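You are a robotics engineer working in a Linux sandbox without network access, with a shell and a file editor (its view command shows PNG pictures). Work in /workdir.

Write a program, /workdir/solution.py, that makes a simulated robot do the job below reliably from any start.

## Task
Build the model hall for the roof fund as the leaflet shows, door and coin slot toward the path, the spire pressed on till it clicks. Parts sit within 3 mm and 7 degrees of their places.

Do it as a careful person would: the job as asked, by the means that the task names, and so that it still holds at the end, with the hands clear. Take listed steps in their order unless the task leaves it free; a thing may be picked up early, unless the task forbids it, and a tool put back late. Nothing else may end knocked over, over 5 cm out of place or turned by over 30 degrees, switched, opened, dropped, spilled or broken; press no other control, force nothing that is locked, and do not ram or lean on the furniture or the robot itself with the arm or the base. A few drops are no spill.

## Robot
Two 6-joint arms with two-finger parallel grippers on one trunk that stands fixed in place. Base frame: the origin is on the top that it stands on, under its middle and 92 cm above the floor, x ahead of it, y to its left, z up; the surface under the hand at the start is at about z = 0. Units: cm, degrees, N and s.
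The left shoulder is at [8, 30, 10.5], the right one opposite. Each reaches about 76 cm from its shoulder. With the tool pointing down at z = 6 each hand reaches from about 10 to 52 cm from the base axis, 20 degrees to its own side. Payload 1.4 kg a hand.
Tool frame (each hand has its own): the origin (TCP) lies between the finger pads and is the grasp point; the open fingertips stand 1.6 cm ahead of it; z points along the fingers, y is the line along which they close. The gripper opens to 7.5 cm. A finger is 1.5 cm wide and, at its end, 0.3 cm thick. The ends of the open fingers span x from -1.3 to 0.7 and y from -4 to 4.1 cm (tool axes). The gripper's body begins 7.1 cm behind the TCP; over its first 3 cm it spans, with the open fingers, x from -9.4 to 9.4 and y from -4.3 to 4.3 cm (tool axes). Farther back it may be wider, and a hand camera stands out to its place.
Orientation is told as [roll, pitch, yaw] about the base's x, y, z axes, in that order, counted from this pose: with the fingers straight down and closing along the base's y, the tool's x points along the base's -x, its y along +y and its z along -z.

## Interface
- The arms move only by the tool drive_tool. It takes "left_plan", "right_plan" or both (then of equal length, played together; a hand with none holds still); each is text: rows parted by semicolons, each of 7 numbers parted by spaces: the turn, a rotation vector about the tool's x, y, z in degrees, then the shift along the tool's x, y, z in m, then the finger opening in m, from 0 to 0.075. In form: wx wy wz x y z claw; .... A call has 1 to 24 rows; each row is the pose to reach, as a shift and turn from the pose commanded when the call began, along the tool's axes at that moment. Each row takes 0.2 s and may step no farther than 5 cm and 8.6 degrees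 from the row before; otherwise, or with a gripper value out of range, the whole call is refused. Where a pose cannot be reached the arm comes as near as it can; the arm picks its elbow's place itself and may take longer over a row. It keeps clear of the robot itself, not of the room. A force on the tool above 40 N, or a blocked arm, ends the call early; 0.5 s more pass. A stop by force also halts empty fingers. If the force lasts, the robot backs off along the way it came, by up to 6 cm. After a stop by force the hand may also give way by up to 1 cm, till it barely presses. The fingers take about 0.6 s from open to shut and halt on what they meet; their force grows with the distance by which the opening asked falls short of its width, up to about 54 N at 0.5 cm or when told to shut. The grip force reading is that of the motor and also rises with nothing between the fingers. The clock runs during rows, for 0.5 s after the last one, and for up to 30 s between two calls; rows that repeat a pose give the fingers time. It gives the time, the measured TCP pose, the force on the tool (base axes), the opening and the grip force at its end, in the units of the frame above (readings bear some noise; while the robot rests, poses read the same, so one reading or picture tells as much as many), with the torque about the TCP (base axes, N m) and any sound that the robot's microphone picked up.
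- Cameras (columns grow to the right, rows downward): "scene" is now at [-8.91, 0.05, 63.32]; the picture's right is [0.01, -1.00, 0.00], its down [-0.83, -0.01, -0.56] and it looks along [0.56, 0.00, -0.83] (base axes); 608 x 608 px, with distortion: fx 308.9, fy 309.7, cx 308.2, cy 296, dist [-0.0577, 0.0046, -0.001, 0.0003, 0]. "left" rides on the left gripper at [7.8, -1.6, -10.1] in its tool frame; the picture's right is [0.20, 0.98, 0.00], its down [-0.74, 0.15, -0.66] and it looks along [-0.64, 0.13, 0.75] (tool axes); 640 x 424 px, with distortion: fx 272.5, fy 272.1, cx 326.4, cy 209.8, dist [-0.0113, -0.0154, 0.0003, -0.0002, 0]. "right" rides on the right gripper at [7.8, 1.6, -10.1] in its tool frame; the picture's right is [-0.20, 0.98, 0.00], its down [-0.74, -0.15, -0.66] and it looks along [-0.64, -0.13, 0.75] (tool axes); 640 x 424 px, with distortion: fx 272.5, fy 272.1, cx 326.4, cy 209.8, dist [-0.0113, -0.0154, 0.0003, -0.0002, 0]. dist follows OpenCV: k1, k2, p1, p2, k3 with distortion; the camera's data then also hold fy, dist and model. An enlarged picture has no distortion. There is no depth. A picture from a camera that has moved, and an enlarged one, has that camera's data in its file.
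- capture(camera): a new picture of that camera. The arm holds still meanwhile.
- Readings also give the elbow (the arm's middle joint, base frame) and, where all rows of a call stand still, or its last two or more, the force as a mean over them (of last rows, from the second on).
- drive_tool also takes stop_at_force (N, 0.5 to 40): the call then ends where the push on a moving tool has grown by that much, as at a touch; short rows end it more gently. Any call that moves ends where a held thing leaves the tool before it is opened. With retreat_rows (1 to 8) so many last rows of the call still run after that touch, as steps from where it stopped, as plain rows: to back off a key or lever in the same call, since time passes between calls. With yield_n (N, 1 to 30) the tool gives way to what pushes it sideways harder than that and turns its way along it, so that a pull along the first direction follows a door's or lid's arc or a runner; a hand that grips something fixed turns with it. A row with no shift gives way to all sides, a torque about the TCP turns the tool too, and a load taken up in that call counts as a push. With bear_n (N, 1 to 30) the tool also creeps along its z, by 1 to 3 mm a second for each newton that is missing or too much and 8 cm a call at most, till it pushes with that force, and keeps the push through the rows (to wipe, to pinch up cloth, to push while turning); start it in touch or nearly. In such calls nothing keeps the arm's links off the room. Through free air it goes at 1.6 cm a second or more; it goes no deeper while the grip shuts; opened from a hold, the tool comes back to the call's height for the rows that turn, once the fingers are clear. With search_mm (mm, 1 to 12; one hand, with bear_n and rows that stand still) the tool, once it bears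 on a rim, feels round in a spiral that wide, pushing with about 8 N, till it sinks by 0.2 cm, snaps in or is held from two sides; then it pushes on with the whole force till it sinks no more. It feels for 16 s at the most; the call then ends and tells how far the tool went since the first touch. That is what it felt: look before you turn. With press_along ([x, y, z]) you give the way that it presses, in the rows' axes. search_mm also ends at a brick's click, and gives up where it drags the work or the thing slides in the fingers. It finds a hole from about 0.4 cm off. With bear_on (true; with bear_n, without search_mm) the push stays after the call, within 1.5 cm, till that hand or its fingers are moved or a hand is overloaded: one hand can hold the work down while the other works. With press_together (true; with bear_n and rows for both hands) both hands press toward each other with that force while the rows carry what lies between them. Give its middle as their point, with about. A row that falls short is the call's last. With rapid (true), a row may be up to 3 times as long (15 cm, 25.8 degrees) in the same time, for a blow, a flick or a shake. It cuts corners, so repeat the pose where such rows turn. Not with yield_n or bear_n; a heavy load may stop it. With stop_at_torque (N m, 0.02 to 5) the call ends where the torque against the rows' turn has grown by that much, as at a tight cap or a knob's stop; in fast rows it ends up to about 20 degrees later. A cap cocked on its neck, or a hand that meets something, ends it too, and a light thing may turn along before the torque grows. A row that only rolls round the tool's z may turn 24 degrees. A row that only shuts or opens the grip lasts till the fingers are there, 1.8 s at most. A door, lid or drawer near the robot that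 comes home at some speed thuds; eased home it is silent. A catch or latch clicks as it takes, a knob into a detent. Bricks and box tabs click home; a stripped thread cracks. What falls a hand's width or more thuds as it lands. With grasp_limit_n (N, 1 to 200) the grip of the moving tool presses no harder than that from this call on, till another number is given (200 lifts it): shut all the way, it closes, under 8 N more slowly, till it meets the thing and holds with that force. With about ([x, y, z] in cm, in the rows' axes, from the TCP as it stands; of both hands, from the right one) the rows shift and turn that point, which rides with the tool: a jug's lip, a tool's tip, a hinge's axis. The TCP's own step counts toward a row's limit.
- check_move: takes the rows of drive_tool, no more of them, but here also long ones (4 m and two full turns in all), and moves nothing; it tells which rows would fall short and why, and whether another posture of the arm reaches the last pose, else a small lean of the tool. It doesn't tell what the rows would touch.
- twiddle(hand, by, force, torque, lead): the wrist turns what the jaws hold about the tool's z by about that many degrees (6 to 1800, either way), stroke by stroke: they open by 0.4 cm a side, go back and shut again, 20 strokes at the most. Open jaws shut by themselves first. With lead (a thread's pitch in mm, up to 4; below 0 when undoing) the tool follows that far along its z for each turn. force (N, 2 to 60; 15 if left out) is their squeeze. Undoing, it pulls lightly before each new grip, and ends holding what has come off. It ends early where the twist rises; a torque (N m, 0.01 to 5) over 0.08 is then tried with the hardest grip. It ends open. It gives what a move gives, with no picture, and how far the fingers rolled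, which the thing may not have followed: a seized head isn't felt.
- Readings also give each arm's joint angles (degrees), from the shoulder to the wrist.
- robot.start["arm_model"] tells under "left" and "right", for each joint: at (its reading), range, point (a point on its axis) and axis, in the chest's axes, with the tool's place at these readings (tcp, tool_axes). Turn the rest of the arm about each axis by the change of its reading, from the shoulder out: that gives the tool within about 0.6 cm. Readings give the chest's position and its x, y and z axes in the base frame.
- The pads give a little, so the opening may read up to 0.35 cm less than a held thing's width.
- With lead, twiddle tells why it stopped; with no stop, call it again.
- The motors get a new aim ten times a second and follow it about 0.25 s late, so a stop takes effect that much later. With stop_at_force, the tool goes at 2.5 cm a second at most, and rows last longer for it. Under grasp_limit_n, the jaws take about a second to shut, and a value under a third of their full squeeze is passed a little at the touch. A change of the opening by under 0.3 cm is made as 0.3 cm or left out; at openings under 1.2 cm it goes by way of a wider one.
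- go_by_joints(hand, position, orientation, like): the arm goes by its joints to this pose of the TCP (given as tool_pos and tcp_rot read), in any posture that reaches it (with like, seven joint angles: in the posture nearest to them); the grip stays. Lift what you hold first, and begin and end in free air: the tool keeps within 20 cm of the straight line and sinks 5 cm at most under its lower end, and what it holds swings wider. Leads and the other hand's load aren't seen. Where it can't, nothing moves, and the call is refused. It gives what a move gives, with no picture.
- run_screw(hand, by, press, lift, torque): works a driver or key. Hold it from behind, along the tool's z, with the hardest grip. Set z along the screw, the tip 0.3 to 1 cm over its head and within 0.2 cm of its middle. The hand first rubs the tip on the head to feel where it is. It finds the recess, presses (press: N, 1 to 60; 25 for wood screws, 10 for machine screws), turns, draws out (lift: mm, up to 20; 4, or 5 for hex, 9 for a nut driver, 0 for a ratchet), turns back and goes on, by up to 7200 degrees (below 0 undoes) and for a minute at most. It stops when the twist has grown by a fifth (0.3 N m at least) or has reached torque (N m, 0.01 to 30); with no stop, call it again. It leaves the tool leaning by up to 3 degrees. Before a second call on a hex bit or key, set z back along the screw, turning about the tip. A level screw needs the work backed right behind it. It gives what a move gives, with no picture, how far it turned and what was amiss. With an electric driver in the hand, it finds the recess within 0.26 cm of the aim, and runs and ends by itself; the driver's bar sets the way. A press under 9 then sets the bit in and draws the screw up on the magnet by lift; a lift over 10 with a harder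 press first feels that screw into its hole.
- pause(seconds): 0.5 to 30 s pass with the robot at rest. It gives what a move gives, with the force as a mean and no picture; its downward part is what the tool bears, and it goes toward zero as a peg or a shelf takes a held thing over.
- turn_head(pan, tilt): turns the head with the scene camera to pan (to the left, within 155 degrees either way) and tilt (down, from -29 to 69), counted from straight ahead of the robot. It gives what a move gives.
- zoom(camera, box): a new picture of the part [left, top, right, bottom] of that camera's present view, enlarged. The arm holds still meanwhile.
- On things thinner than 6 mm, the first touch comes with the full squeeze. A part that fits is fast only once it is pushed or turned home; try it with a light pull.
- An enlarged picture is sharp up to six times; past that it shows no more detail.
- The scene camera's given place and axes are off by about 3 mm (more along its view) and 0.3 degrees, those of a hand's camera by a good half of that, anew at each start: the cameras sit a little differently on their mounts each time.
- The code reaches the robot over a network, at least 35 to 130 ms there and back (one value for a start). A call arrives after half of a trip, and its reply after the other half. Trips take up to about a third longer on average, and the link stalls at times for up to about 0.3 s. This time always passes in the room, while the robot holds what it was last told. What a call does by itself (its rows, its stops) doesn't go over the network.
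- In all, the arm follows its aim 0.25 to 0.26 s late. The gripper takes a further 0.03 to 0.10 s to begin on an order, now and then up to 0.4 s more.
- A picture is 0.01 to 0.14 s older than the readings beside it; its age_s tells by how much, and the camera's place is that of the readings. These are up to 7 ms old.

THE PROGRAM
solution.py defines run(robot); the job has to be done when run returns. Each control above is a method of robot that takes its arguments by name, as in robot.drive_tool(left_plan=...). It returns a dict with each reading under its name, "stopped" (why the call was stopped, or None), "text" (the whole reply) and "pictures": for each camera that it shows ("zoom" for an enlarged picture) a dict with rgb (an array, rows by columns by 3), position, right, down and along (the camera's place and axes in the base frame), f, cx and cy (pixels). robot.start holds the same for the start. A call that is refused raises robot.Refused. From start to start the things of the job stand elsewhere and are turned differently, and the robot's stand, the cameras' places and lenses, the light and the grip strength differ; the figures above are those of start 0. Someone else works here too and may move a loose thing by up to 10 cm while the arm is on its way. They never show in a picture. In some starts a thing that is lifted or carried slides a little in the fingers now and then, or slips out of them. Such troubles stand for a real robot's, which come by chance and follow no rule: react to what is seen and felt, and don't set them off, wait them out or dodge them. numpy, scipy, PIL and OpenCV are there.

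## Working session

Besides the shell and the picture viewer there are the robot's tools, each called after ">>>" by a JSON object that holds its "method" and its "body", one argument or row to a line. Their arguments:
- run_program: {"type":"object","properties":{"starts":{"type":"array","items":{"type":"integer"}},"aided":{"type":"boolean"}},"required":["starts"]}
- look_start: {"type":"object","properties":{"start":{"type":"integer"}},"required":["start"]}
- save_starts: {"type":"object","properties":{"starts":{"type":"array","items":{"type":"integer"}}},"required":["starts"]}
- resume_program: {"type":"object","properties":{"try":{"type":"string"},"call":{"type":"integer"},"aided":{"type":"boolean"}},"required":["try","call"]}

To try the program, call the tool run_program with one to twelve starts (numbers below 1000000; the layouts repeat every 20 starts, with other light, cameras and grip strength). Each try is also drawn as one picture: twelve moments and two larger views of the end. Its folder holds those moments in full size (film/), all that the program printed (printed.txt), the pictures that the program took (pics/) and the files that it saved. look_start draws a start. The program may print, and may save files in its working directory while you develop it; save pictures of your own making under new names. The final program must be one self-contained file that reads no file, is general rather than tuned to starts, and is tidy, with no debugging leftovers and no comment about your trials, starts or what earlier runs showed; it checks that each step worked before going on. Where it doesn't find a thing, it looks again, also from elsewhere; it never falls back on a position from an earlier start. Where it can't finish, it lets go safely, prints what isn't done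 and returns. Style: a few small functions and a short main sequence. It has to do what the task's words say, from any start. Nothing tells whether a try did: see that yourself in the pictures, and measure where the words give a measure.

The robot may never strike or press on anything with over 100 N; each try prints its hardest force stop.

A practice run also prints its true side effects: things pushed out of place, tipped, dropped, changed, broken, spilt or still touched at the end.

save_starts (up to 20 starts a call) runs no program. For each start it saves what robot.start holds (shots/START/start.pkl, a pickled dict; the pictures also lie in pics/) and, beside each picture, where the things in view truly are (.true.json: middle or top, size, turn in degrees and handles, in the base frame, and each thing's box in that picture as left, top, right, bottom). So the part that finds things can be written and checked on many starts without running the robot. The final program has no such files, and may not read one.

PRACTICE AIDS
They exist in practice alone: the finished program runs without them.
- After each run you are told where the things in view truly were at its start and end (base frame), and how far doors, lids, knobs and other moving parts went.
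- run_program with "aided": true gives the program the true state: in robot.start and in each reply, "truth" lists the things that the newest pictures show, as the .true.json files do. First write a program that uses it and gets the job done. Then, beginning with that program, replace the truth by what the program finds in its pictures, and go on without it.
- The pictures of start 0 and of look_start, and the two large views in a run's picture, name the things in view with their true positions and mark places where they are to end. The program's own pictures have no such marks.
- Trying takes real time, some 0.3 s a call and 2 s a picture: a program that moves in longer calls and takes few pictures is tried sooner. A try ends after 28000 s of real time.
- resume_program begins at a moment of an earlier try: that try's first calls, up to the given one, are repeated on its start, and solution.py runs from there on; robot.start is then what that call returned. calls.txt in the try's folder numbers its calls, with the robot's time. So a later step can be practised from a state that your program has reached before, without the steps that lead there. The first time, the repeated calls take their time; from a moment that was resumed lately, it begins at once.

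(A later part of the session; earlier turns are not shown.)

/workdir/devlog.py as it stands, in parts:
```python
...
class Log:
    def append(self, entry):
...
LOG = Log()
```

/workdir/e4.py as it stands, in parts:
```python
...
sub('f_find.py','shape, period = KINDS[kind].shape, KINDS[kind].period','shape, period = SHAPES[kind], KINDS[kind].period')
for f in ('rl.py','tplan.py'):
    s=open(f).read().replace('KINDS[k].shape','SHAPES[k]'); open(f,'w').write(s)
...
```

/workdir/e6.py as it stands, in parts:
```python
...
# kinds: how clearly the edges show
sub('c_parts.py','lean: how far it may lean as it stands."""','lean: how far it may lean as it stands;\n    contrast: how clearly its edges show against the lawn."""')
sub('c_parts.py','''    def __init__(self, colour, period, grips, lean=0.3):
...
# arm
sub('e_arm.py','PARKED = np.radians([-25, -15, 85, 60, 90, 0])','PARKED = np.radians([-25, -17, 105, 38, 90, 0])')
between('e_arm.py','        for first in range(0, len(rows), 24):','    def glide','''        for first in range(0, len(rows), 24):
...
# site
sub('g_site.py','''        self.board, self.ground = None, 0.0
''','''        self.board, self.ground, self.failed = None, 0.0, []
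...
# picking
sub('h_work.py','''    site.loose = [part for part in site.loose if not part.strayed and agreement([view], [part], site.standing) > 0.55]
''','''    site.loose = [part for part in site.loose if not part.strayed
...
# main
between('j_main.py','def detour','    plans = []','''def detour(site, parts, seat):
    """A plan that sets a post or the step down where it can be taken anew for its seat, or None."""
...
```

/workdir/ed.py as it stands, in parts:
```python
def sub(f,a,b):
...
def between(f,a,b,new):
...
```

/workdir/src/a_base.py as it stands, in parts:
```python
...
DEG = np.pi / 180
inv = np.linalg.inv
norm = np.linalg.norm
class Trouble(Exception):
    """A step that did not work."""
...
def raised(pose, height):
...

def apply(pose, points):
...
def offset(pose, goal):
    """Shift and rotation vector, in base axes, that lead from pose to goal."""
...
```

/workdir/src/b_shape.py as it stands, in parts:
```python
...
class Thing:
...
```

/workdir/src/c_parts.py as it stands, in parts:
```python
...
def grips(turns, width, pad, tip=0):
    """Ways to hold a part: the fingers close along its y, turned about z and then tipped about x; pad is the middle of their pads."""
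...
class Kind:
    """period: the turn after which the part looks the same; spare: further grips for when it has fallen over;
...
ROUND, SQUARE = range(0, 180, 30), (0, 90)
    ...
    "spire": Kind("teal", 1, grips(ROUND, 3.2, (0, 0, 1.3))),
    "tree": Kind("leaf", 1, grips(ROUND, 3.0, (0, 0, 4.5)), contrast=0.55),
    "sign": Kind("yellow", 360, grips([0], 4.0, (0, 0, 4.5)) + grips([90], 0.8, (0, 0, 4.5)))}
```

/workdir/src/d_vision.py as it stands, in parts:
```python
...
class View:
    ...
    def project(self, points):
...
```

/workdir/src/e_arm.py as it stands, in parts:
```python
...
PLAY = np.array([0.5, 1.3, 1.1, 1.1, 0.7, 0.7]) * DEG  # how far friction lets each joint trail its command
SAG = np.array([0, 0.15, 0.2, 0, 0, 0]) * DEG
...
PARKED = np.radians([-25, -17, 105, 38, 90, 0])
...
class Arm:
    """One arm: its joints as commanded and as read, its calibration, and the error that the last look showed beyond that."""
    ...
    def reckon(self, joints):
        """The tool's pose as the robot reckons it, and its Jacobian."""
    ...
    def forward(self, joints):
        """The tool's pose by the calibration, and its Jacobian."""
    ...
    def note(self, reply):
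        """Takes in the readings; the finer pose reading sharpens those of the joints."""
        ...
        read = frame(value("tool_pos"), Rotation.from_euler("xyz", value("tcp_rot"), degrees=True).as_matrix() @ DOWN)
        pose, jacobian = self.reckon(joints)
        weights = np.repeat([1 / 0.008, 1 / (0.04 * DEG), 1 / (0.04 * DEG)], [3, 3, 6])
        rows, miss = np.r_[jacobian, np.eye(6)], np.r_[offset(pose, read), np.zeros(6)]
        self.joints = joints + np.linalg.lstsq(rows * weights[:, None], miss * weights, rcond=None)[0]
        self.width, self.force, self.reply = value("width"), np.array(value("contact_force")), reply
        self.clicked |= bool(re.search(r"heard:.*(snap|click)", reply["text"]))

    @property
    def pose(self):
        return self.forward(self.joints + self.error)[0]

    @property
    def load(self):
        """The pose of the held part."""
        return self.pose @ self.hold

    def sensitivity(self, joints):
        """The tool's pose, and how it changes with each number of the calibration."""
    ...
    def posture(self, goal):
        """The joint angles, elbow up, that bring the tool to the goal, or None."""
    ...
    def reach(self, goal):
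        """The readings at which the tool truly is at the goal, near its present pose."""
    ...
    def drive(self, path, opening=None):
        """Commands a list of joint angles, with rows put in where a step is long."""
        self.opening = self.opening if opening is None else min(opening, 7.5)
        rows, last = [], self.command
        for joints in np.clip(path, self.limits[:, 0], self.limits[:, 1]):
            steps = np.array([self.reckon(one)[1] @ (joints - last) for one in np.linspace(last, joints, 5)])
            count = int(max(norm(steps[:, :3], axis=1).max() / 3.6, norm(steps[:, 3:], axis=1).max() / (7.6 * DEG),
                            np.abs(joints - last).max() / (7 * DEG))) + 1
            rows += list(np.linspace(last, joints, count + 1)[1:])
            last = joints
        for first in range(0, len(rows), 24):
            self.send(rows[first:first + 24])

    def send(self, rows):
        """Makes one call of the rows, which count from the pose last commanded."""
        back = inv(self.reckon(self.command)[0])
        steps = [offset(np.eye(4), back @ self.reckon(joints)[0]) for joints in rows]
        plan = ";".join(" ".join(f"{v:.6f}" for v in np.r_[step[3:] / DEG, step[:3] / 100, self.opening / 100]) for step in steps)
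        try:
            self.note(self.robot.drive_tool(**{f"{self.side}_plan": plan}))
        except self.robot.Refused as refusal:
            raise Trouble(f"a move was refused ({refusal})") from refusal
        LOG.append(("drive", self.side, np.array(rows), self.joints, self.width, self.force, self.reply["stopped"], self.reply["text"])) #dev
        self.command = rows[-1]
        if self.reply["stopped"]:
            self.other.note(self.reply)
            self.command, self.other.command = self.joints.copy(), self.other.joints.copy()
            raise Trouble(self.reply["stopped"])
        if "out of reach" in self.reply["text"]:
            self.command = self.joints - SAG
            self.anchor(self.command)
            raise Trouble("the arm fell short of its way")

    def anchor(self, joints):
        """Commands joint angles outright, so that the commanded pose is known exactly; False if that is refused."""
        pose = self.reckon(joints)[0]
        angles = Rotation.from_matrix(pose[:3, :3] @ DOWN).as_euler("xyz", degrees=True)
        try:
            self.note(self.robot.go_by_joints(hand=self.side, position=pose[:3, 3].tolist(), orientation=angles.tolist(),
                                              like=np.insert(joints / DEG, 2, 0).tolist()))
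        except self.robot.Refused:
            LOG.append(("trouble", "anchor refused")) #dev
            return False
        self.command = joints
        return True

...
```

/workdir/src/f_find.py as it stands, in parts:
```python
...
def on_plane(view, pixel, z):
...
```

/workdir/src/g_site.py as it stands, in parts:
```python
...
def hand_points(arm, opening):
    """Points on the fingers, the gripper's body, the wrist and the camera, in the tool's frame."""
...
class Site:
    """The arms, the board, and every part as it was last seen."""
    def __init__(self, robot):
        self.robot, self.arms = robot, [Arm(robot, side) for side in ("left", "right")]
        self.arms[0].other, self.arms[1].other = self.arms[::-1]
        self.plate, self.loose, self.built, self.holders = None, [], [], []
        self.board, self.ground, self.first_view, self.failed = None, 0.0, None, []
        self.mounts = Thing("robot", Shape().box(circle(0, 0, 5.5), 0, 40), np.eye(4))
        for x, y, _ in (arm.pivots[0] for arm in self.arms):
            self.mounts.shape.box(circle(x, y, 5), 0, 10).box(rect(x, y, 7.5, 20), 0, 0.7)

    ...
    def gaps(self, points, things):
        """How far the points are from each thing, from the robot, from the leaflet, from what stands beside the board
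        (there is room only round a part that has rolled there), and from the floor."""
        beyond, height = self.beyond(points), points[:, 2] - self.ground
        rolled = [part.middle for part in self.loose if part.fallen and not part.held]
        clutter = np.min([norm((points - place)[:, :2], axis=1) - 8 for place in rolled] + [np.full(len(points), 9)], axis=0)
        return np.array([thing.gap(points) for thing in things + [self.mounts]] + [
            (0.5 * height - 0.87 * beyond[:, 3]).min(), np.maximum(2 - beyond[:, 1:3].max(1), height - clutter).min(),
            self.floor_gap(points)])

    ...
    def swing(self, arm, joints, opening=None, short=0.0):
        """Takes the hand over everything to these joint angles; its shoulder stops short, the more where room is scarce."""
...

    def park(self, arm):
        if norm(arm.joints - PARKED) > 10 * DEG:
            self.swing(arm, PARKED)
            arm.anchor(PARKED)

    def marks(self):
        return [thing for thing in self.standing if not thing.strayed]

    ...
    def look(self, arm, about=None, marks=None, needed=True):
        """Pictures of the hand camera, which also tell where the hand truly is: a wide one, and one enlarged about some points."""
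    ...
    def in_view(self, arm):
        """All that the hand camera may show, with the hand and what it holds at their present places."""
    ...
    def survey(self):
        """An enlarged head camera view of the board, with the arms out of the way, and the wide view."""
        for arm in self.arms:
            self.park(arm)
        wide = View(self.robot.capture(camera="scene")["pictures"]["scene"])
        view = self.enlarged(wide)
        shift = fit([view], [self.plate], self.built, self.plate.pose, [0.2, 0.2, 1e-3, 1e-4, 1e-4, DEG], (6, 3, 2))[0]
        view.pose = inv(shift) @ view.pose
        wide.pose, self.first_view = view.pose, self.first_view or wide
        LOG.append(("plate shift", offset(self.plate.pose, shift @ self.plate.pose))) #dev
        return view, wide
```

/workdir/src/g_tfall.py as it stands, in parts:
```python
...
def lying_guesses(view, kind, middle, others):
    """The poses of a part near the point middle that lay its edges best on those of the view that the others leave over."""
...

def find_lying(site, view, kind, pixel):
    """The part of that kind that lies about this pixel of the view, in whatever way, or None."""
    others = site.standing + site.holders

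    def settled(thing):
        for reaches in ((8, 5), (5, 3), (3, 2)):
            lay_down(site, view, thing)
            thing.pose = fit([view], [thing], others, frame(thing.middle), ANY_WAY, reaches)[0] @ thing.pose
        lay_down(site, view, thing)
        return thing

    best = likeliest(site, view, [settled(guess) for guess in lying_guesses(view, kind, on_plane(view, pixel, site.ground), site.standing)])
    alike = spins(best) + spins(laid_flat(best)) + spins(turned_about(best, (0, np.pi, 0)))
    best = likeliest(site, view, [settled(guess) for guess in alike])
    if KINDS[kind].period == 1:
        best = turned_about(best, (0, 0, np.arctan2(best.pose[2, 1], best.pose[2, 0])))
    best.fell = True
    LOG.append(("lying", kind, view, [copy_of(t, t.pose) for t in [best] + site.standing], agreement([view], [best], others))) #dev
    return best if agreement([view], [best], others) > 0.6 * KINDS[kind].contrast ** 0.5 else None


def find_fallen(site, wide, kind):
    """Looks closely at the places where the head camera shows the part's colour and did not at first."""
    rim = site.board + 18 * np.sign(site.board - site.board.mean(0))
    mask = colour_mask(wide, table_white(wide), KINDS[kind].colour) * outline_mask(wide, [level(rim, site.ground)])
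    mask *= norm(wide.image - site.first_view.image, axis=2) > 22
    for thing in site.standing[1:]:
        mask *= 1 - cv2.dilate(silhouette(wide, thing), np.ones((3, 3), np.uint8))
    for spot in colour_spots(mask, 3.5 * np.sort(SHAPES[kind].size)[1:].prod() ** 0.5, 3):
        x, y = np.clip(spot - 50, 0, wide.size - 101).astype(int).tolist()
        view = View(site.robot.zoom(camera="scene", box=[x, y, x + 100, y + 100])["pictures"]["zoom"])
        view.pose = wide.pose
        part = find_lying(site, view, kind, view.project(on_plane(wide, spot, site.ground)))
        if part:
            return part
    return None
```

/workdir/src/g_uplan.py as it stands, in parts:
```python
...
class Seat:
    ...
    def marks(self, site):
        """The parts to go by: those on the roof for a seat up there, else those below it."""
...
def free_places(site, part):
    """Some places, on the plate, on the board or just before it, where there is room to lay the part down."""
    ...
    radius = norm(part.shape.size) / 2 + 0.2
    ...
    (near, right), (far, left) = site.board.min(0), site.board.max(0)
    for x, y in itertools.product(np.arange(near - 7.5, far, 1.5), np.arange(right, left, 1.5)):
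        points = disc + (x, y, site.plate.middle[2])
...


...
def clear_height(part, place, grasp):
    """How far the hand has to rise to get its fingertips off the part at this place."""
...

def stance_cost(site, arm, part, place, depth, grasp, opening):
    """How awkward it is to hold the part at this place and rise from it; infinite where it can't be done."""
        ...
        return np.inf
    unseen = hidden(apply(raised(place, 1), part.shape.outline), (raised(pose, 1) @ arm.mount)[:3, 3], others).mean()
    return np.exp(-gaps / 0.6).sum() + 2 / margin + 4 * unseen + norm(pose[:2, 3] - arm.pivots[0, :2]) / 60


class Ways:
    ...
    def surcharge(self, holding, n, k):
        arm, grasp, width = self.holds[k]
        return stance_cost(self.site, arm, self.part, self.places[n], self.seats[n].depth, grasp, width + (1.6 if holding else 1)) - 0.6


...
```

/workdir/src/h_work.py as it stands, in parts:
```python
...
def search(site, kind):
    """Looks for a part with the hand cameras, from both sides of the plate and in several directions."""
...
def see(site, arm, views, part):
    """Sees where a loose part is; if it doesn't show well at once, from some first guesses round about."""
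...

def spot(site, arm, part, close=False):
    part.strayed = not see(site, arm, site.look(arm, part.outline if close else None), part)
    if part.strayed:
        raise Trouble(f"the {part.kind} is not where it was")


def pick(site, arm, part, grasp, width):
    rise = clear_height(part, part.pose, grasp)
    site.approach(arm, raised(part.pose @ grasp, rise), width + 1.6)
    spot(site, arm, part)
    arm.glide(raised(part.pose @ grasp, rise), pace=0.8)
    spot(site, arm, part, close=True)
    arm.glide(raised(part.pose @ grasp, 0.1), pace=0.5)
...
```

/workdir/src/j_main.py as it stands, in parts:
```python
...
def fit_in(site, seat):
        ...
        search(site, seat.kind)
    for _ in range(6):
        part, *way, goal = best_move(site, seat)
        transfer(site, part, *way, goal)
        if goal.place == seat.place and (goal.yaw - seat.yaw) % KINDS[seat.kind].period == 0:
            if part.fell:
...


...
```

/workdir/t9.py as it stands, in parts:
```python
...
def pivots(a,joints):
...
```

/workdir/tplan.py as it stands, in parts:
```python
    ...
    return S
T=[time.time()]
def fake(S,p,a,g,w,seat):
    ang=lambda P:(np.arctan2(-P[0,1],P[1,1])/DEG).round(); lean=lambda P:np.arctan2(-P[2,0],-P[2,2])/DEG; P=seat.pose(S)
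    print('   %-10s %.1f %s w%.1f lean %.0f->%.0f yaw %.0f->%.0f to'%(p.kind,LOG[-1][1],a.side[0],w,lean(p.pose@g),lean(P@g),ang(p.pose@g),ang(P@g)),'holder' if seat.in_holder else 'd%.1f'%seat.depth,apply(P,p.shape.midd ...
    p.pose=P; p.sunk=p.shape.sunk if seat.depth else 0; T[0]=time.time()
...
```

View /workdir/pics/m.png

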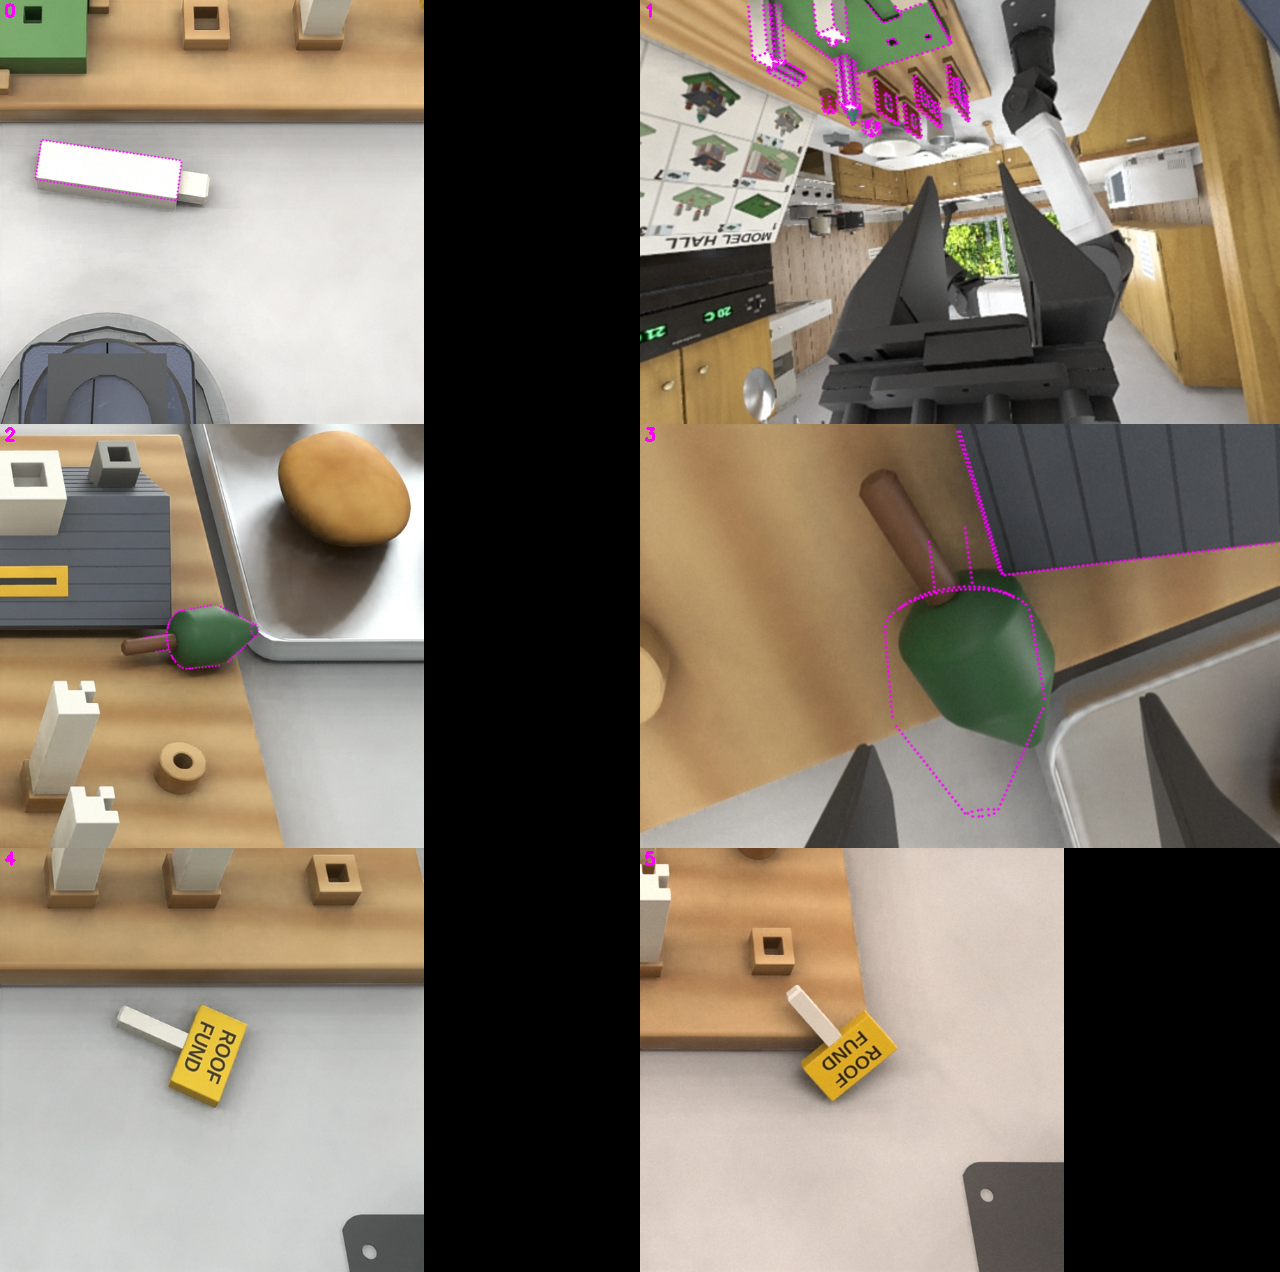

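```bash
cd /workdir; cat ed.py; cat src/d_vision.py | sed -n 1,243p
```

```text
def sub(f,a,b):
    f='/workdir/src/'+f if f[1]=='_' else f
    s=open(f).read(); assert s.count(a)==1,(f,a,s.count(a)); open(f,'w').write(s.replace(a,b))
def between(f,a,b,new):
    f='/workdir/src/'+f if f[1]=='_' else f
    s=open(f).read(); i=s.index(a); j=s.index(b,i) if b else len(s); open(f,'w').write(s[:i]+new+s[j:])

# ---------------------------------------------------------------- fitting shapes to pictures

class View:
    """A picture without distortion, and the pose of its camera."""

    def __init__(self, picture):
        self.f, self.centre = picture["f"], np.array([picture["cx"], picture["cy"]]) - 0.5
        self.rgb = np.ascontiguousarray(picture["rgb"], np.uint8)
        self.size = np.array(self.rgb.shape[1::-1])
        if picture.get("dist") is not None:
            matrix = lambda fy: np.array([[self.f, 0, self.centre[0]], [0, fy, self.centre[1]], [0, 0, 1]])
            maps = cv2.initUndistortRectifyMap(matrix(picture["fy"]), np.array(picture["dist"], float), None,
                                               matrix(self.f), tuple(map(int, self.size)), cv2.CV_32FC1)
            self.rgb = cv2.remap(self.rgb, *maps, cv2.INTER_CUBIC, borderMode=cv2.BORDER_REPLICATE)
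        self.image = cv2.GaussianBlur(self.rgb.astype(np.float32), (0, 0), 0.8)
        self.image *= 130 / self.image.mean()
        axes = np.array([picture["right"], picture["down"], picture["along"]]).T
        self.pose = frame(picture["position"], Rotation.from_matrix(axes).as_matrix())

    def project(self, points):
        local = apply(inv(self.pose), points)
        return self.centre + self.f * local[..., :2] / np.maximum(local[..., 2:], 0.5)

    def shows(self, pixels, margin=3):
        return ((pixels >= margin) & (pixels <= self.size - 1 - margin)).all(-1)

    def ray(self, pixel):
        return self.pose[:3, :3] @ np.r_[(np.asarray(pixel) - self.centre) / self.f, 1]


def read_pixels(image, pixels):
    flat = pixels.reshape(len(pixels), -1, 2).astype(np.float32)
    values = cv2.remap(image, flat[..., 0], flat[..., 1], cv2.INTER_LINEAR, borderMode=cv2.BORDER_REPLICATE)
    return values.reshape(pixels.shape[:-1] + image.shape[2:])


def edge_points(view, things, others, spacing=6):
    """Points on the edges of the things that the view should show, and the edges' directions."""
    eye, points, directions = view.pose[:3, 3], [], []
    for thing in things:
        lines = thing.shape.lines(apply(inv(thing.pose), eye))
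        ends = view.project(apply(thing.pose, lines))
        share = np.minimum(norm(ends[:, 1] - ends[:, 0], axis=1), 900) / spacing
        counts = np.floor(share + np.arange(len(share)) * 0.618 % 1).astype(int)
        line = np.repeat(np.arange(len(lines)), counts)
        part = (np.arange(len(line)) - np.repeat(np.cumsum(counts) - counts, counts) + 0.5) / counts[line]
        run = lines[line, 1] - lines[line, 0]
        local = lines[line, 0] + run * part[:, None]
        placed = apply(thing.pose, local)
        keep = view.shows(view.project(placed)) & ((placed - eye) @ view.pose[:3, 2] > 1.5)
        if thing.sunk and not thing.held:
            keep &= thing.heights(local) >= thing.sunk
        points.append(placed[keep])
        directions.append(unit(run[keep]) @ thing.pose[:3, :3].T)
    points, directions = np.vstack(points), np.vstack(directions)
    seen = ~hidden(points, eye, set(things) | set(others))
    return points[seen], directions[seen]


def image_normals(view, points, directions):
    pixels = view.project(points)
    tangents = unit(view.project(points + 0.02 * directions) - pixels)
    return pixels, tangents[:, ::-1] * (1, -1)


class Edges:
    """For each edge point, the colour steps that the picture has across it."""

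    def __init__(self, view, things, others, reach):
        self.view = view
        self.points, directions = edge_points(view, things, others)
        self.pixels, self.normals = image_normals(view, self.points, directions)
        self.steps = self.strength = np.zeros((0, 2 * reach + 1))
        self.trust = np.ones(len(self.points))
        if not len(self.points):
            return
        across, along = np.arange(-reach - 2, reach + 3), np.array([-2.0, -1, 0, 1, 2])
        grid = (self.pixels[:, None, None] + across[:, None, None] * self.normals[:, None, None]
                + along[:, None] * (self.normals[:, ::-1] * (1, -1))[:, None, None])
        profile = read_pixels(view.image, grid).mean(2)
        slope = norm(profile[:, 2:] - profile[:, :-2], axis=2) / 2
        before, peak, after = slope[:, :-2], slope[:, 1:-1], slope[:, 2:]
        self.steps = across[2:-2] + (after - before) / np.maximum(2 * (2 * peak - before - after), 1e-6)
        nearby = cv2.dilate(peak, np.ones((1, 9), np.uint8))
        is_step = (peak > before) & (peak >= after) & (peak > 0.35 * nearby)
        self.strength = is_step * np.clip((peak - 2) / 10, 0, 1)
        if reach <= 5:
            self.share_out()

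    def share_out(self):
        """Leaves each step to the nearest of the edges that run side by side, and drops those that blur into one."""
        one, other = cKDTree(self.pixels).query_pairs(11, output_type="ndarray").T
        one, other = np.r_[one, other], np.r_[other, one]
        apart = self.pixels[other] - self.pixels[one]
        across = (apart * self.normals[one]).sum(1)
        beside = ((np.abs((self.normals[one] * self.normals[other]).sum(1)) > 0.95) & (np.abs(across) > 0.6)
                  & ((apart ** 2).sum(1) - across ** 2 < 16))
        for side in (-1, 1):
            room, rivals = np.full(len(self.pixels), 99.0), beside & (across * side > 0)
            np.minimum.at(room, one[rivals], np.abs(across[rivals]))
            self.strength *= self.steps * side < room[:, None] / 2
            self.trust = self.trust * np.clip((room - 2) / 2, 0.05, 1)

    def errors(self, move, scale):
        """Each point's distance from its likeliest step after the move, and how much that counts."""
        moved = ((self.view.project(apply(move, self.points)) - self.pixels) * self.normals).sum(1)
        gaps = np.where(self.strength > 0, self.steps - moved[:, None], 0)
        weights = self.strength / (1 + (gaps / scale) ** 2) ** 2
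        rows, best = np.arange(len(gaps)), weights.argmax(1)
        return gaps[rows, best], weights[rows, best]

    def jacobian(self, move, centre):
        points = apply(move, self.points)
        local = apply(inv(self.view.pose), points)
        slant = -(self.normals * local[:, :2]).sum(1) / local[:, 2]
        shift = self.view.f / local[:, 2:] * np.c_[self.normals, slant] @ self.view.pose[:3, :3].T
        return np.c_[shift, np.cross(points - centre, shift)]


def fit(views, things, others, about, spread, reaches=(8, 4, 2), moved=np.eye(4), expected=np.eye(4)):
    """The rigid motion of the things that lays their edges on those of the pictures.

    spread is the doubt (cm, radians) about the expected motion, along the axes of the pose about or as a
    covariance; moved is a first guess. Returns the motion and the share of the edge points that were found."""
    axes = np.kron(np.eye(2), about[:3, :3])
    stiffness = axes @ inv(spread if np.ndim(spread) == 2 else np.diag(np.square(spread))) @ axes.T
    rest = [other for other in others if other not in things]
    found = 0.0
    for reach in reaches:
        copies = [copy_of(thing, moved @ thing.pose) for thing in things]
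        edges, move = [Edges(view, copies, rest, reach + 1) for view in views], np.eye(4)
        for scale in np.geomspace(reach, max(reach / 3, 0.9), 5):
            pose = move @ moved @ about
            matrix, pull = stiffness.copy(), stiffness @ offset(pose, expected @ about)
            for one in edges:
                gaps, weights = one.errors(move, scale)
                rows = one.jacobian(move, pose[:3, 3])
                weighted = rows.T * weights * one.trust / (1.5 * scale) ** 2
                matrix += weighted @ rows
                pull += weighted @ gaps
            move = twist(np.linalg.solve(matrix, pull), pose[:3, 3]) @ move
        moved = move @ moved
        found = (sum(one.trust[one.errors(move, 2.0)[1] > 0.25].sum() for one in edges)
                 / (sum(one.trust.sum() for one in edges) + 5))
    return moved, found


def certainty(view, things, others, centre):
    """How sharply the things' edges tell the camera's pose, as the inverse of a covariance."""
    edges = Edges(view, things, others, 3)
    rows = edges.jacobian(np.eye(4), centre)
    return rows.T * edges.errors(np.eye(4), 2.0)[1] * edges.trust @ rows / 12


def copy_of(thing, pose):
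    copy = Thing(thing.kind, thing.shape, pose)
    copy.held, copy.sunk = thing.held, thing.sunk
    return copy


def edge_maps(view, blur):
    """For eight directions, how much the picture has an edge with that normal near each pixel."""
    dx, dy = (cv2.Sobel(view.image, cv2.CV_32F, *order, scale=1 / 8) for order in ((1, 0), (0, 1)))
    xx, yy, xy = (dx * dx).sum(2), (dy * dy).sum(2), (dx * dy).sum(2)
    strength = np.clip((np.sqrt(xx + yy) - 2.5) / 10, 0, 1) / (xx + yy + 1e-3)
    maps = [strength * ((xx - yy) * np.cos(a) + 2 * xy * np.sin(a)) for a in np.arange(8) * np.pi / 4]
    return np.array([cv2.GaussianBlur(np.maximum(m, -0.2).astype(np.float32), (0, 0), blur) for m in maps])


def direction_bins(normals):
    return np.round(np.arctan2(normals[:, 1], normals[:, 0]) * 8 / np.pi).astype(int) % 8


def best_shift(view, maps, points, directions, reach, stride=2):
    """The shift in pixels that lays the edge points best on the edge maps, and its score."""
    pixels, normals = image_normals(view, points, directions)
    shifts = np.arange(-reach, reach + 1, stride)
    columns, rows = (np.clip(np.round(pixels[:, k, None]).astype(int) + shifts, 0, view.size[k] - 1) for k in (0, 1))
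    score = maps[direction_bins(normals)[:, None, None], rows[:, :, None], columns[:, None, :]].mean(0)
    row, column = np.unravel_index(score.argmax(), score.shape)
    return np.array([shifts[column], shifts[row]]), score[row, column]


def camera_guesses(view, things, others, centre, doubt):
    """The likeliest motions of the things before the camera: the best of many random ones, bettered in ever smaller steps."""
    edges, random = Edges(view, things, others, 0), np.random.default_rng(0)
    chosen = random.permutation(len(edges.points))[:200]
    points, bins, rows = edges.points[chosen], direction_bins(edges.normals[chosen]), edges.jacobian(np.eye(4), centre)[chosen]
    steps, wander = np.zeros((1, 6)), np.trace(rows @ doubt @ rows.T) / len(rows)

    def score(maps, trials):
        pixels = view.project(points + trials[:, None, :3] + np.cross(trials[:, None, 3:], points - centre))
        pixels = np.clip(np.round(pixels).astype(int), 0, view.size - 1)
        return maps[bins, pixels[..., 1], pixels[..., 0]].mean(1)

    many = int(np.clip(60 * wander, 1000, 40000))
    for blur, stray, count, keep in ((5, 999, many, many // 200 + 20), (4, 5, 50, 30), (2.5, 3, 60, 20), (2, 2, 100, 10), (1.5, 1, 100, 3)):
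        scatter, maps = inv(inv(doubt) + rows.T @ rows / len(rows) / (stray / 2) ** 2), edge_maps(view, blur)
        trials = steps[:, None] + random.multivariate_normal(np.zeros(6), scatter, (len(steps), count))
        scores = np.concatenate([score(maps, some) for some in np.array_split(trials.reshape(-1, 6), count * len(steps) // 500)])
        if len(steps) > 1:
            scores = scores.reshape(-1, count)
            trials, scores = trials[np.arange(len(steps)), scores.argmax(1)], scores.max(1)
        steps = trials.reshape(-1, 6)[np.argsort(-scores)[:keep]]
    return [twist(step, centre) for step in steps]


def register(view, things, others, centre, doubt, guess=np.eye(4)):
    """The motion of known things that shows how the camera is off, and the share of their edges that were found.

    doubt is the covariance of the camera's pose about centre."""
    def refine(start, reaches):
        riders = [copy_of(o, o.pose if o.held else start @ o.pose) for o in others if o not in things]
        motion, found = fit([view], things, riders, frame(centre), doubt, reaches, start)
        step = offset(frame(centre), motion @ frame(centre))
        return found - 0.003 * step @ inv(doubt) @ step, motion, found

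    results = [refine(guess, (6, 4, 2))]
    if results[0][0] < 0.8 and len(edge_points(view, things, others)[0]) >= 25:
        results += [refine(start, (4, 3, 2)) for start in camera_guesses(view, things, others, centre, 2 * doubt)]
    return max(results, key=lambda result: result[0])[1:]


def slide_guesses(view, part, others, tool):
    """The likeliest ways in which a part may have slid and turned between the fingers, as motions."""
    points, directions = edge_points(view, [part], others, spacing=4)
    maps, guesses = edge_maps(view, 1.2), []
    shifts = np.array(list(itertools.product(np.arange(-1.5, 1.6, 0.12), [0], np.arange(-0.8, 2.5, 0.12)))) @ tool[:3, :3].T
    for angle in np.arange(-30, 31, 2.5) * DEG if len(points) else []:
        turn = twist(np.r_[0, 0, 0, tool[:3, 1] * angle], apply(tool, (0, 0, 1)))
        normals = image_normals(view, apply(turn, points), directions @ turn[:3, :3].T)[1]
        pixels = np.clip(np.round(view.project(apply(turn, points) + shifts[:, None])).astype(int), 0, view.size - 1)
        scores = maps[direction_bins(normals), pixels[..., 1], pixels[..., 0]].mean(1)
        guesses.append((scores.max(), frame(shifts[scores.argmax()]) @ turn))
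    return [motion for _, motion in sorted(guesses, key=lambda guess: -guess[0])[:4]]


def agreement(views, things, others):
    """How well the pictures show the things' edges where they should be, from 0 to 1."""
    edges = [Edges(view, things, others, 3) for view in views]
    return sum(one.errors(np.eye(4), 2.0)[1] @ one.trust for one in edges) / (sum(one.trust.sum() for one in edges) + 5)
```

```bash
cd /workdir; cat src/f_find.py; cat t16.py; cat dev.py
```

```text
# ---------------------------------------------------------------- finding parts in the head camera

# hue (degrees), its tolerance, and the ranges of saturation and of brightness against the table's white
COLOURS = {"lawn": (110, 25, (0.25, 1), (0.3, 2)), "leaf": (125, 35, (0.2, 1), (0.08, 0.6)),
           "teal": (172, 20, (0.25, 1), (0.15, 2)), "red": (2, 12, (0.42, 1), (0.2, 2)),
           "orange": (17, 8, (0.58, 1), (0.3, 2)), "yellow": (48, 9, (0.6, 1), (0.45, 2)),
           "slate": (222, 40, (0.06, 0.5), (0.18, 0.7)), "white": (0, 180, (0, 0.22), (0.6, 3)),
           "grey": (0, 180, (0, 0.22), (0.3, 0.95)), "blue": (218, 20, (0.3, 1), (0.12, 2)),
           "wood": (33, 10, (0.3, 0.68), (0.5, 2))}


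def table_white(view):
    pixels = view.rgb.reshape(-1, 3).astype(float)
    low, high = pixels.min(1), pixels.max(1)
    return np.median(pixels[(low > 0.7 * high) & (high > np.percentile(high, 60)) & (high < 250)], axis=0)


def colour_mask(view, white, names):
    """The pixels that have one of the named colours."""
    balanced = cv2.GaussianBlur(view.rgb / white, (0, 0), 0.8).astype(np.float32)
    hue, saturation, value = np.moveaxis(cv2.cvtColor(balanced, cv2.COLOR_RGB2HSV), 2, 0)
    mask = np.zeros(hue.shape, bool)
    for middle, tolerance, (pale, full), (dark, bright) in (COLOURS[name] for name in names.split()):
        mask |= ((np.abs((hue - middle + 180) % 360 - 180) <= tolerance) & (saturation >= pale) & (saturation <= full)
                 & (value >= dark) & (value <= bright))
    return mask.astype(np.float32)


def outline_mask(view, point_sets):
    mask = np.zeros(view.size[::-1], np.uint8)
    for points in point_sets:
        cv2.fillConvexPoly(mask, cv2.convexHull(np.round(view.project(points)).astype(np.int32)), 1)
    return mask


def silhouette(view, thing):
    return outline_mask(view, [apply(thing.pose, corners) for corners in thing.shape.corners
                               if thing.heights(corners).max() > thing.sunk])


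def on_plane(view, pixel, z):
    ray = view.ray(pixel)
    return view.pose[:3, 3] + ray * (z - view.pose[2, 3]) / ray[2]


def colour_spots(mask, size, count):
    """The pixels about which most of a patch of that size has the colour, and least of its surroundings."""
    blur = lambda width: cv2.blur(cv2.blur(mask, (int(width) | 1,) * 2), (int(width) | 1,) * 2)
    density, spots = blur(0.6 * size) - 0.7 * blur(2.4 * size), []
    while len(spots) < count and density.max() > 0.1:
        row, column = np.unravel_index(density.argmax(), density.shape)
        spots.append(np.array([column, row], float))
        cv2.circle(density, (int(column), int(row)), int(size * 0.6), 0, -1)
    return spots


def shift_onto_edges(view, maps, thing, size):
    """Moves a standing thing, of that size in pixels, to where its edges show best nearby, and gives their score."""
    points, directions = edge_points(view, [thing], [], spacing=max(3, size / 12))
    if len(points) <= 12:
        return -1.0
    middle = thing.outline.mean(0)
    shift, score = best_shift(view, maps, points, directions, int(size * 0.35) + 4)
    thing.pose = frame(on_plane(view, view.project(middle) + shift, middle[2]) - middle) @ thing.pose
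    return score


def candidates(view, maps, colour, kind, ground, others, count):
    """Standing poses of that kind of part that the view supports, as (score, thing), the best first."""
    extent = SHAPES[kind].size
    scale = view.f / norm(on_plane(view, view.size / 2, ground) - view.pose[:3, 3])
    size, results = scale * np.sqrt(extent[1] * max(extent[0], 0.7 * extent[2])), []
    for spot in colour_spots(colour, size, count):
        x, y, _ = on_plane(view, spot, ground + 0.6 * extent[2])
        yaws = np.arange(0, KINDS[kind].period, 600 / max(extent[1] * scale, 40))
        guesses = [Thing(kind, SHAPES[kind], upright(x, y, ground, yaw)) for yaw in yaws]
        for thing in sorted(guesses, key=lambda guess: -shift_onto_edges(view, maps, guess, size))[:4]:
            shift_onto_edges(view, maps, thing, size)
            thing.pose = fit([view], [thing], others, thing.pose, KINDS[kind].standing, (4, 2))[0] @ thing.pose
            filled = colour[silhouette(view, thing) > 0].sum() / (silhouette(view, thing).sum() + 1)
            results.append((agreement([view], [thing], others) * min(1, filled / 0.5), thing))
    return sorted(results, key=lambda result: -result[0])


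def board_outline(view, white, plate):
    """The corners of the wooden board that the plate lies on."""
    lawn = cv2.dilate(silhouette(view, plate), np.ones((7, 7), np.uint8))
    wood = cv2.morphologyEx(colour_mask(view, white, "wood").astype(np.uint8), cv2.MORPH_OPEN, np.ones((3, 3), np.uint8))
    labels = cv2.connectedComponents(wood | lawn)[1]
    pixels = np.argwhere(labels == np.median(labels[lawn > 0]))[:, ::-1]
    top, foot = (np.float32([on_plane(view, pixel, plate.pose[2, 3] - depth)[:2] for pixel in cv2.convexHull(pixels.astype(np.int32))[:, 0]])
                 for depth in (0, BOARD / 2))
    return cv2.boxPoints(cv2.minAreaRect(cv2.intersectConvexConvex(top, foot)[1])).astype(float)


def stitch(tiles):
    """One picture from enlarged ones that share their camera."""
    f = min(tile["f"] for tile in tiles)
    spans = np.array([(np.array([[0, 0], tile["rgb"].shape[1::-1]]) - (tile["cx"], tile["cy"])) * f / tile["f"] for tile in tiles])
    centre, size = -spans.min((0, 1)), np.ptp(spans, axis=(0, 1)).astype(int)
    rgb = np.zeros((size[1], size[0], 3), np.uint8)
    for tile, span in zip(tiles, spans):
        scale = f / tile["f"]
        matrix = np.c_[scale * np.eye(2), span[0] + centre + (scale - 1) / 2]
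        cv2.warpAffine(np.ascontiguousarray(tile["rgb"]), matrix, tuple(map(int, size)), rgb, cv2.INTER_LINEAR, cv2.BORDER_TRANSPARENT)
    return dict(tiles[0], rgb=rgb, f=f, cx=centre[0], cy=centre[1])


def front_shows(view, part):
    """For the door wall and the sign: 1 if the front is turned to the camera and shows its door or print,
    -1 if it is so turned and bare, else 0."""
    if part.pose[:3, 0] @ unit(part.pose[:3, 3] - view.pose[:3, 3]) < 0.1:
        return 0
    half, low, high = (1.5, 3.7, 4.9) if part.kind == "sign" else (0.9, 2.2, 4.2)
    face = apply(part.pose, [(-0.45, y, z) for y in np.linspace(-half, half, 30) for z in np.linspace(low, high, 8)])
    red, _, blue = read_pixels(view.image, view.project(face)).T
    return np.sign(red.std() / red.mean() - 0.08 if part.kind == "sign" else np.median(blue - red))


def find_parts(view, white, board, ground, kinds, known):
    """Finds one standing part for each of the kinds, among things that are known already."""
    maps, found = edge_maps(view, 1.5), []
    free = outline_mask(view, [level(board, ground) + level(0.9 * board + 0.1 * board.mean(0), ground + 4)])
    for thing in known:
        free &= 1 - silhouette(view, thing)
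    for kind in kinds:
        colour = colour_mask(view, white, KINDS[kind].colour) * free
        results = candidates(view, maps, colour, kind, ground, known + found, 6)
        if kind in ("door wall", "sign"):
            results += [(0.99 * score, copy_of(part, part.pose @ upright(0, 0, 0, 180))) for score, part in results]
            results.sort(key=lambda result: -result[0] * (1 + front_shows(view, result[1]) / 2))
        LOG.append(("find", kind, [(s, t.pose) for s, t in results[:5]])) #dev
        if results and results[0][0] > 0.45:
            found.append(results[0][1])
            free &= 1 - cv2.dilate(silhouette(view, found[-1]), np.ones((5, 5), np.uint8))
    return found
from rl import *
from tplan import layout
D=pickle.load(open('drops.pkl','rb')); first=pickle.load(open('first.pkl','rb'))
def state(i):
    s,prev,e=D[i]; e=unplain(e); S=layout(np.array((0,0)))
    S.plate=e[5][0]; S.built=[S.plate]; S.loose=e[5][1:]; S.ground=S.plate.pose[2,3]
    S.board=board_outline(e[2],table_white(e[2]),S.plate)
    S.holders=[Thing('holder',holder_shape(k),upright(*P[:3,3],np.arctan2(P[1,0],P[0,0])/DEG)) for k,P in first[s] if k in SLOTS]
    return S,str(e[1]),e[3]
if __name__=='__main__':
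  ims=[]; idx=eval(sys.argv[1]); R={}
  for i in idx:
    S,kind,v=state(i); t=time.time()
    sc,p=find_lying(S,v,kind,v.size/2); R[i]=p.pose
    print(i,kind,'%.2f'%sc,'%.1f'%explains(v,p,S.standing+S.holders),(p.middle-(0,0,S.ground)).round(1),'up',p.pose[2,:3].round(2),'%.0fs'%(time.time()-t),flush=True)
    ims.append(overlay(v,[p],S.standing+S.holders,1)[104:504,104:504])
  mont(ims,5,380,sys.argv[2],idx); pickle.dump(R,open(sys.argv[2][:-3]+'pkl','wb'))
import glob,pickle,sys,json,time
exec(''.join(open(f).read() for f in sorted(glob.glob('/workdir/src/[a-z]_*.py'))))
from mont import mont
LOG=[]
np.set_printoptions(precision=3,suppress=True,linewidth=200)
def overlay(view,things,others=(),z=1,solids=()):
    im=cv2.resize(view.rgb[...,::-1],None,fx=z,fy=z,interpolation=cv2.INTER_CUBIC)
    P,D=edge_points(view,things,others,spacing=5/z)
    for u in view.project(P): cv2.circle(im,tuple(np.round(((u+.5)*z-.5)*16).astype(int)),12,(255,0,255),-1,cv2.LINE_AA,4)
    for t in solids:
        for c in t.shape.corners:
            u=(view.project(apply(t.pose,c))+.5)*z-.5
            cv2.polylines(im,[cv2.convexHull(np.clip(u,-3000,3000).astype(np.int32))],True,(0,255,255),1,cv2.LINE_AA)
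    return im
def read_pose(r,h): return frame(r[h+'_tool_pos'],Rotation.from_euler('xyz',r[h+'_tcp_rot'],degrees=True).as_matrix()@np.diag([-1.,1,-1]))
def fmt(d): return np.r_[d[:3],d[3:]/DEG].round(2)
```

```bash
cd /workdir; export OMP_NUM_THREADS=1 OPENBLAS_NUM_THREADS=1; cp -r src src_018; cat > e1.py <<'EOF'
from ed import *
# mounts out
between('g_site.py','        self.mounts = Thing(','\n    @property\n    def standing','')
sub('g_site.py','from each thing, from the robot, from the leaflet','from each thing, from the leaflet')
sub('g_site.py','for thing in things + [self.mounts]]','for thing in things]')
between('g_site.py','    def park(self, arm):','    def marks(self)','''    def park(self, *arms):
        for arm in arms:
            if norm(arm.joints - PARKED) > 10 * DEG:
                self.swing(arm, PARKED)
                arm.anchor(PARKED)

''')
sub('g_site.py','''        for arm in self.arms:
            self.park(arm)
        wide''','''        self.park(*self.arms)
        wide''')
# plan text, check_move, shortfall
between('e_arm.py','    def send(self, rows):','    def anchor(','''    def plan(self, rows):
        """The rows of joint angles as the robot takes them: counted from the pose last commanded."""
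        back = inv(self.reckon(self.command)[0])
        steps = [offset(np.eye(4), back @ self.reckon(joints)[0]) for joints in rows]
        return {f"{self.side}_plan": ";".join(" ".join(f"{v:.6f}" for v in np.r_[step[3:] / DEG, step[:3] / 100, self.opening / 100])
                                              for step in steps)}

    def keeps_clear(self, above, below):
        """Asks the robot whether the arm can get to these joint angles, and shake there, without meeting the robot itself."""
        shakes = 1.8 * PLAY * np.array([(a, b, -c, b, a, c) for a, b, c in itertools.product((-1, 1), repeat=3)])
        rows = np.r_[np.linspace(self.command, above, 13)[1:], above + shakes[::2], below + shakes]
        try:
            return "fall short" not in self.robot.check_move(**self.plan(np.clip(rows, *self.limits.T)))["text"]
        except self.robot.Refused:
            return False

    def send(self, rows):
        """Makes one call of the rows. Where the arm falls short, it goes back a few rows."""
        try:
            self.note(self.robot.drive_tool(**self.plan(rows)))
        except self.robot.Refused as refusal:
            raise Trouble(f"a move was refused ({refusal})") from refusal
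        LOG.append(("drive", self.side, np.array(rows), self.joints, self.width, self.force, self.reply["stopped"], self.reply["text"])) #dev
        passed, self.command = [self.command] * 4 + list(rows), rows[-1]
        short = re.search(r"out of reach.*?row (\\d+)", self.reply["text"])
        if self.reply["stopped"]:
            self.other.note(self.reply)
            self.command, self.other.command = self.joints.copy(), self.other.joints.copy()
            raise Trouble(self.reply["stopped"])
        if short:
            self.command = self.joints - SAG
            self.anchor(passed[int(short[1]) - 1])
            raise Trouble("the arm fell short of its way")

''')
sub('e_arm.py','np.clip(path, self.limits[:, 0], self.limits[:, 1])','np.clip(path, *self.limits.T)')
# planner
between('g_uplan.py','def stance_cost(','    unseen =','''def stance_cost(site, arm, part, place, depth, grasp, opening, reserve):
    """How awkward it is to hold the part at this place and rise from it; infinite where it can't be done.
    With reserve, room is left for a part that has been set down a little off."""
    pose, others = place @ grasp, [thing for thing in site.standing if thing is not part]
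    rise, margin, postures = max(clear_height(part, place, grasp), depth + 1), np.inf, []
    for height in (rise, 0):
        postures.append(arm.posture(raised(pose, height)))
        margin = -1 if postures[-1] is None else min(margin, arm.margin(postures[-1]), postures[-1][2] / DEG - 28)
        if margin < 4 + 4 * reserve or norm(((pose @ arm.mount)[:3, 3] - arm.pivots[1])[:2]) < 9:
            return np.inf
    hand = hand_points(arm, min(opening, 7.5))
    fingers, body = (np.vstack([apply(raised(pose, height), points) for height in np.linspace(0, rise, 4)])
                     for points in (hand[hand[:, 2] > -6.7], hand[hand[:, 2] <= -6.7]))
    gaps = site.gaps(fingers, others)
    gaps[-1] += 0.4 * part.fell  # the fingertips may graze the floor
    gaps = np.minimum(gaps, site.gaps(body, others) - 0.8)
    if gaps.min() < 0.05 + 0.2 * reserve or part.fell and not arm.keeps_clear(*postures):
        return np.inf
''')
sub('g_uplan.py','''        return stance_cost(self.site, arm, self.part, self.places[n], self.seats[n].depth, grasp, width + (1.6 if holding else 1)) - 0.6''',
'''        seat, opening = self.seats[n], width + (1.6 if holding else 1)
        return stance_cost(self.site, arm, self.part, self.places[n], seat.depth, grasp, opening, holding and n and self.part.fell) - 0.6''')
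sub('g_uplan.py','np.arange(near - 7.5, far, 1.5)','np.arange(max(near - 7.5, 14), far, 1.5)')
sub('j_main.py','''    for _ in range(6):
        part, *way, goal''','''    for _ in range(6):
        if any(part.fell for part in site.loose):
            site.park(*site.arms)
        part, *way, goal''')
# refind from the hand camera
between('g_tfall.py','def find_lying(','    def settled(','''def find_lying(site, view, kind, middle, hands=()):
    """The part of that kind that lies about the point middle, in whatever way, or None."""
    others = site.standing + site.holders + list(hands)

''')
sub('g_tfall.py','lying_guesses(view, kind, on_plane(view, pixel, site.ground), site.standing)','lying_guesses(view, kind, middle, site.standing + list(hands))')
sub('g_tfall.py','find_lying(site, view, kind, view.project(on_plane(wide, spot, site.ground)))','find_lying(site, view, kind, on_plane(wide, spot, site.ground))')
between('h_work.py','def spot(','def pick(','''def spot(site, arm, part, close=False):
    """Sees where the part is before the fingers; one that has fallen is sought anew if it doesn't lie as it seemed to."""
    views, planned = site.look(arm, part.outline if close else None), part.pose
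    part.strayed = not see(site, arm, views, part)
    if part.strayed and part.fell:
        site.loose.remove(part)
        site.loose += filter(None, [find_lying(site, views[0], part.kind, part.middle, site.in_view(arm)[-1:])])
    if part.strayed or norm(offset(planned, part.pose)[3:]) > 12 * DEG:
        raise Trouble(f"the {part.kind} is not where it was")


''')
sub('c_parts.py','''    "tree": Kind("leaf", 1, grips(ROUND, 3.0, (0, 0, 4.5)), contrast=0.55),
    "sign": Kind("yellow", 360, grips([0], 4.0, (0, 0, 4.5)) + grips([90], 0.8, (0, 0, 4.5)))}''',
'''    "tree": Kind("leaf", 1, grips(ROUND, 3.0, (0, 0, 4.5)), contrast=0.55),
    "sign": Kind("yellow", 360, grips([0], 4.0, (0, 0, 4.5)) + grips([90], 0.8, (0, 0, 4.5)),
                 grips([0], 0.8, (0, 0, 2.3)) + grips([0], 2.2, (0, -1.4, 4.2), 90) + grips([0], 2.2, (0, 1.4, 4.2), -90))}''')
EOF
python3 e1.py; cat > e2.py <<'EOF'
from ed import *
sub('tplan.py','T=[time.time()]','''def clear(self,above,below):
    CALLS[0]+=1
    for q in list(np.linspace(PARKED,above,6))+[below]:
        W=apply(self.forward(q)[0],hand_points(self,7.5))
        if norm(W[:,:2],axis=1).min()<9 or min(norm(W[W[:,2]<25,:2]-a.pivots[0,:2],axis=1).min(initial=99) for a in (self,self.other))<9: return False
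    return True
CALLS=[0]; Arm.keeps_clear=clear; Site.park=lambda *a:None
T=[time.time()]''')
sub('tplan.py',"'%.0fs'%(time.time()-T[0]),flush","'%.0fs'%(time.time()-T[0]),CALLS,flush")
EOF
python3 e2.py
python3 -c "
import pickle
D=pickle.load(open('drops.pkl','rb')); R={**pickle.load(open('pics/d0.pkl','rb')),**pickle.load(open('pics/d1.pkl','rb'))}
print([(i,str(D[i][2][1])) for i in sorted(R)])"
```

```text
[(0, 'post'), (1, 'door wall'), (3, 'chimney'), (4, 'tower'), (6, 'sign'), (7, 'tree'), (8, 'post'), (9, 'door wall'), (10, 'chimney'), (11, 'tower'), (13, 'sign'), (15, 'post'), (16, 'long wall'), (21, 'sign'), (22, 'tree'), (23, 'post'), (24, 'door wall'), (30, 'tree'), (31, 'post'), (32, 'long wall'), (35, 'tower'), (36, 'sign'), (38, 'post'), (39, 'door wall'), (46, 'post'), (47, 'long wall'), (49, 'chimney'), (52, 'sign'), (54, 'post'), (58, 'tower')]
```

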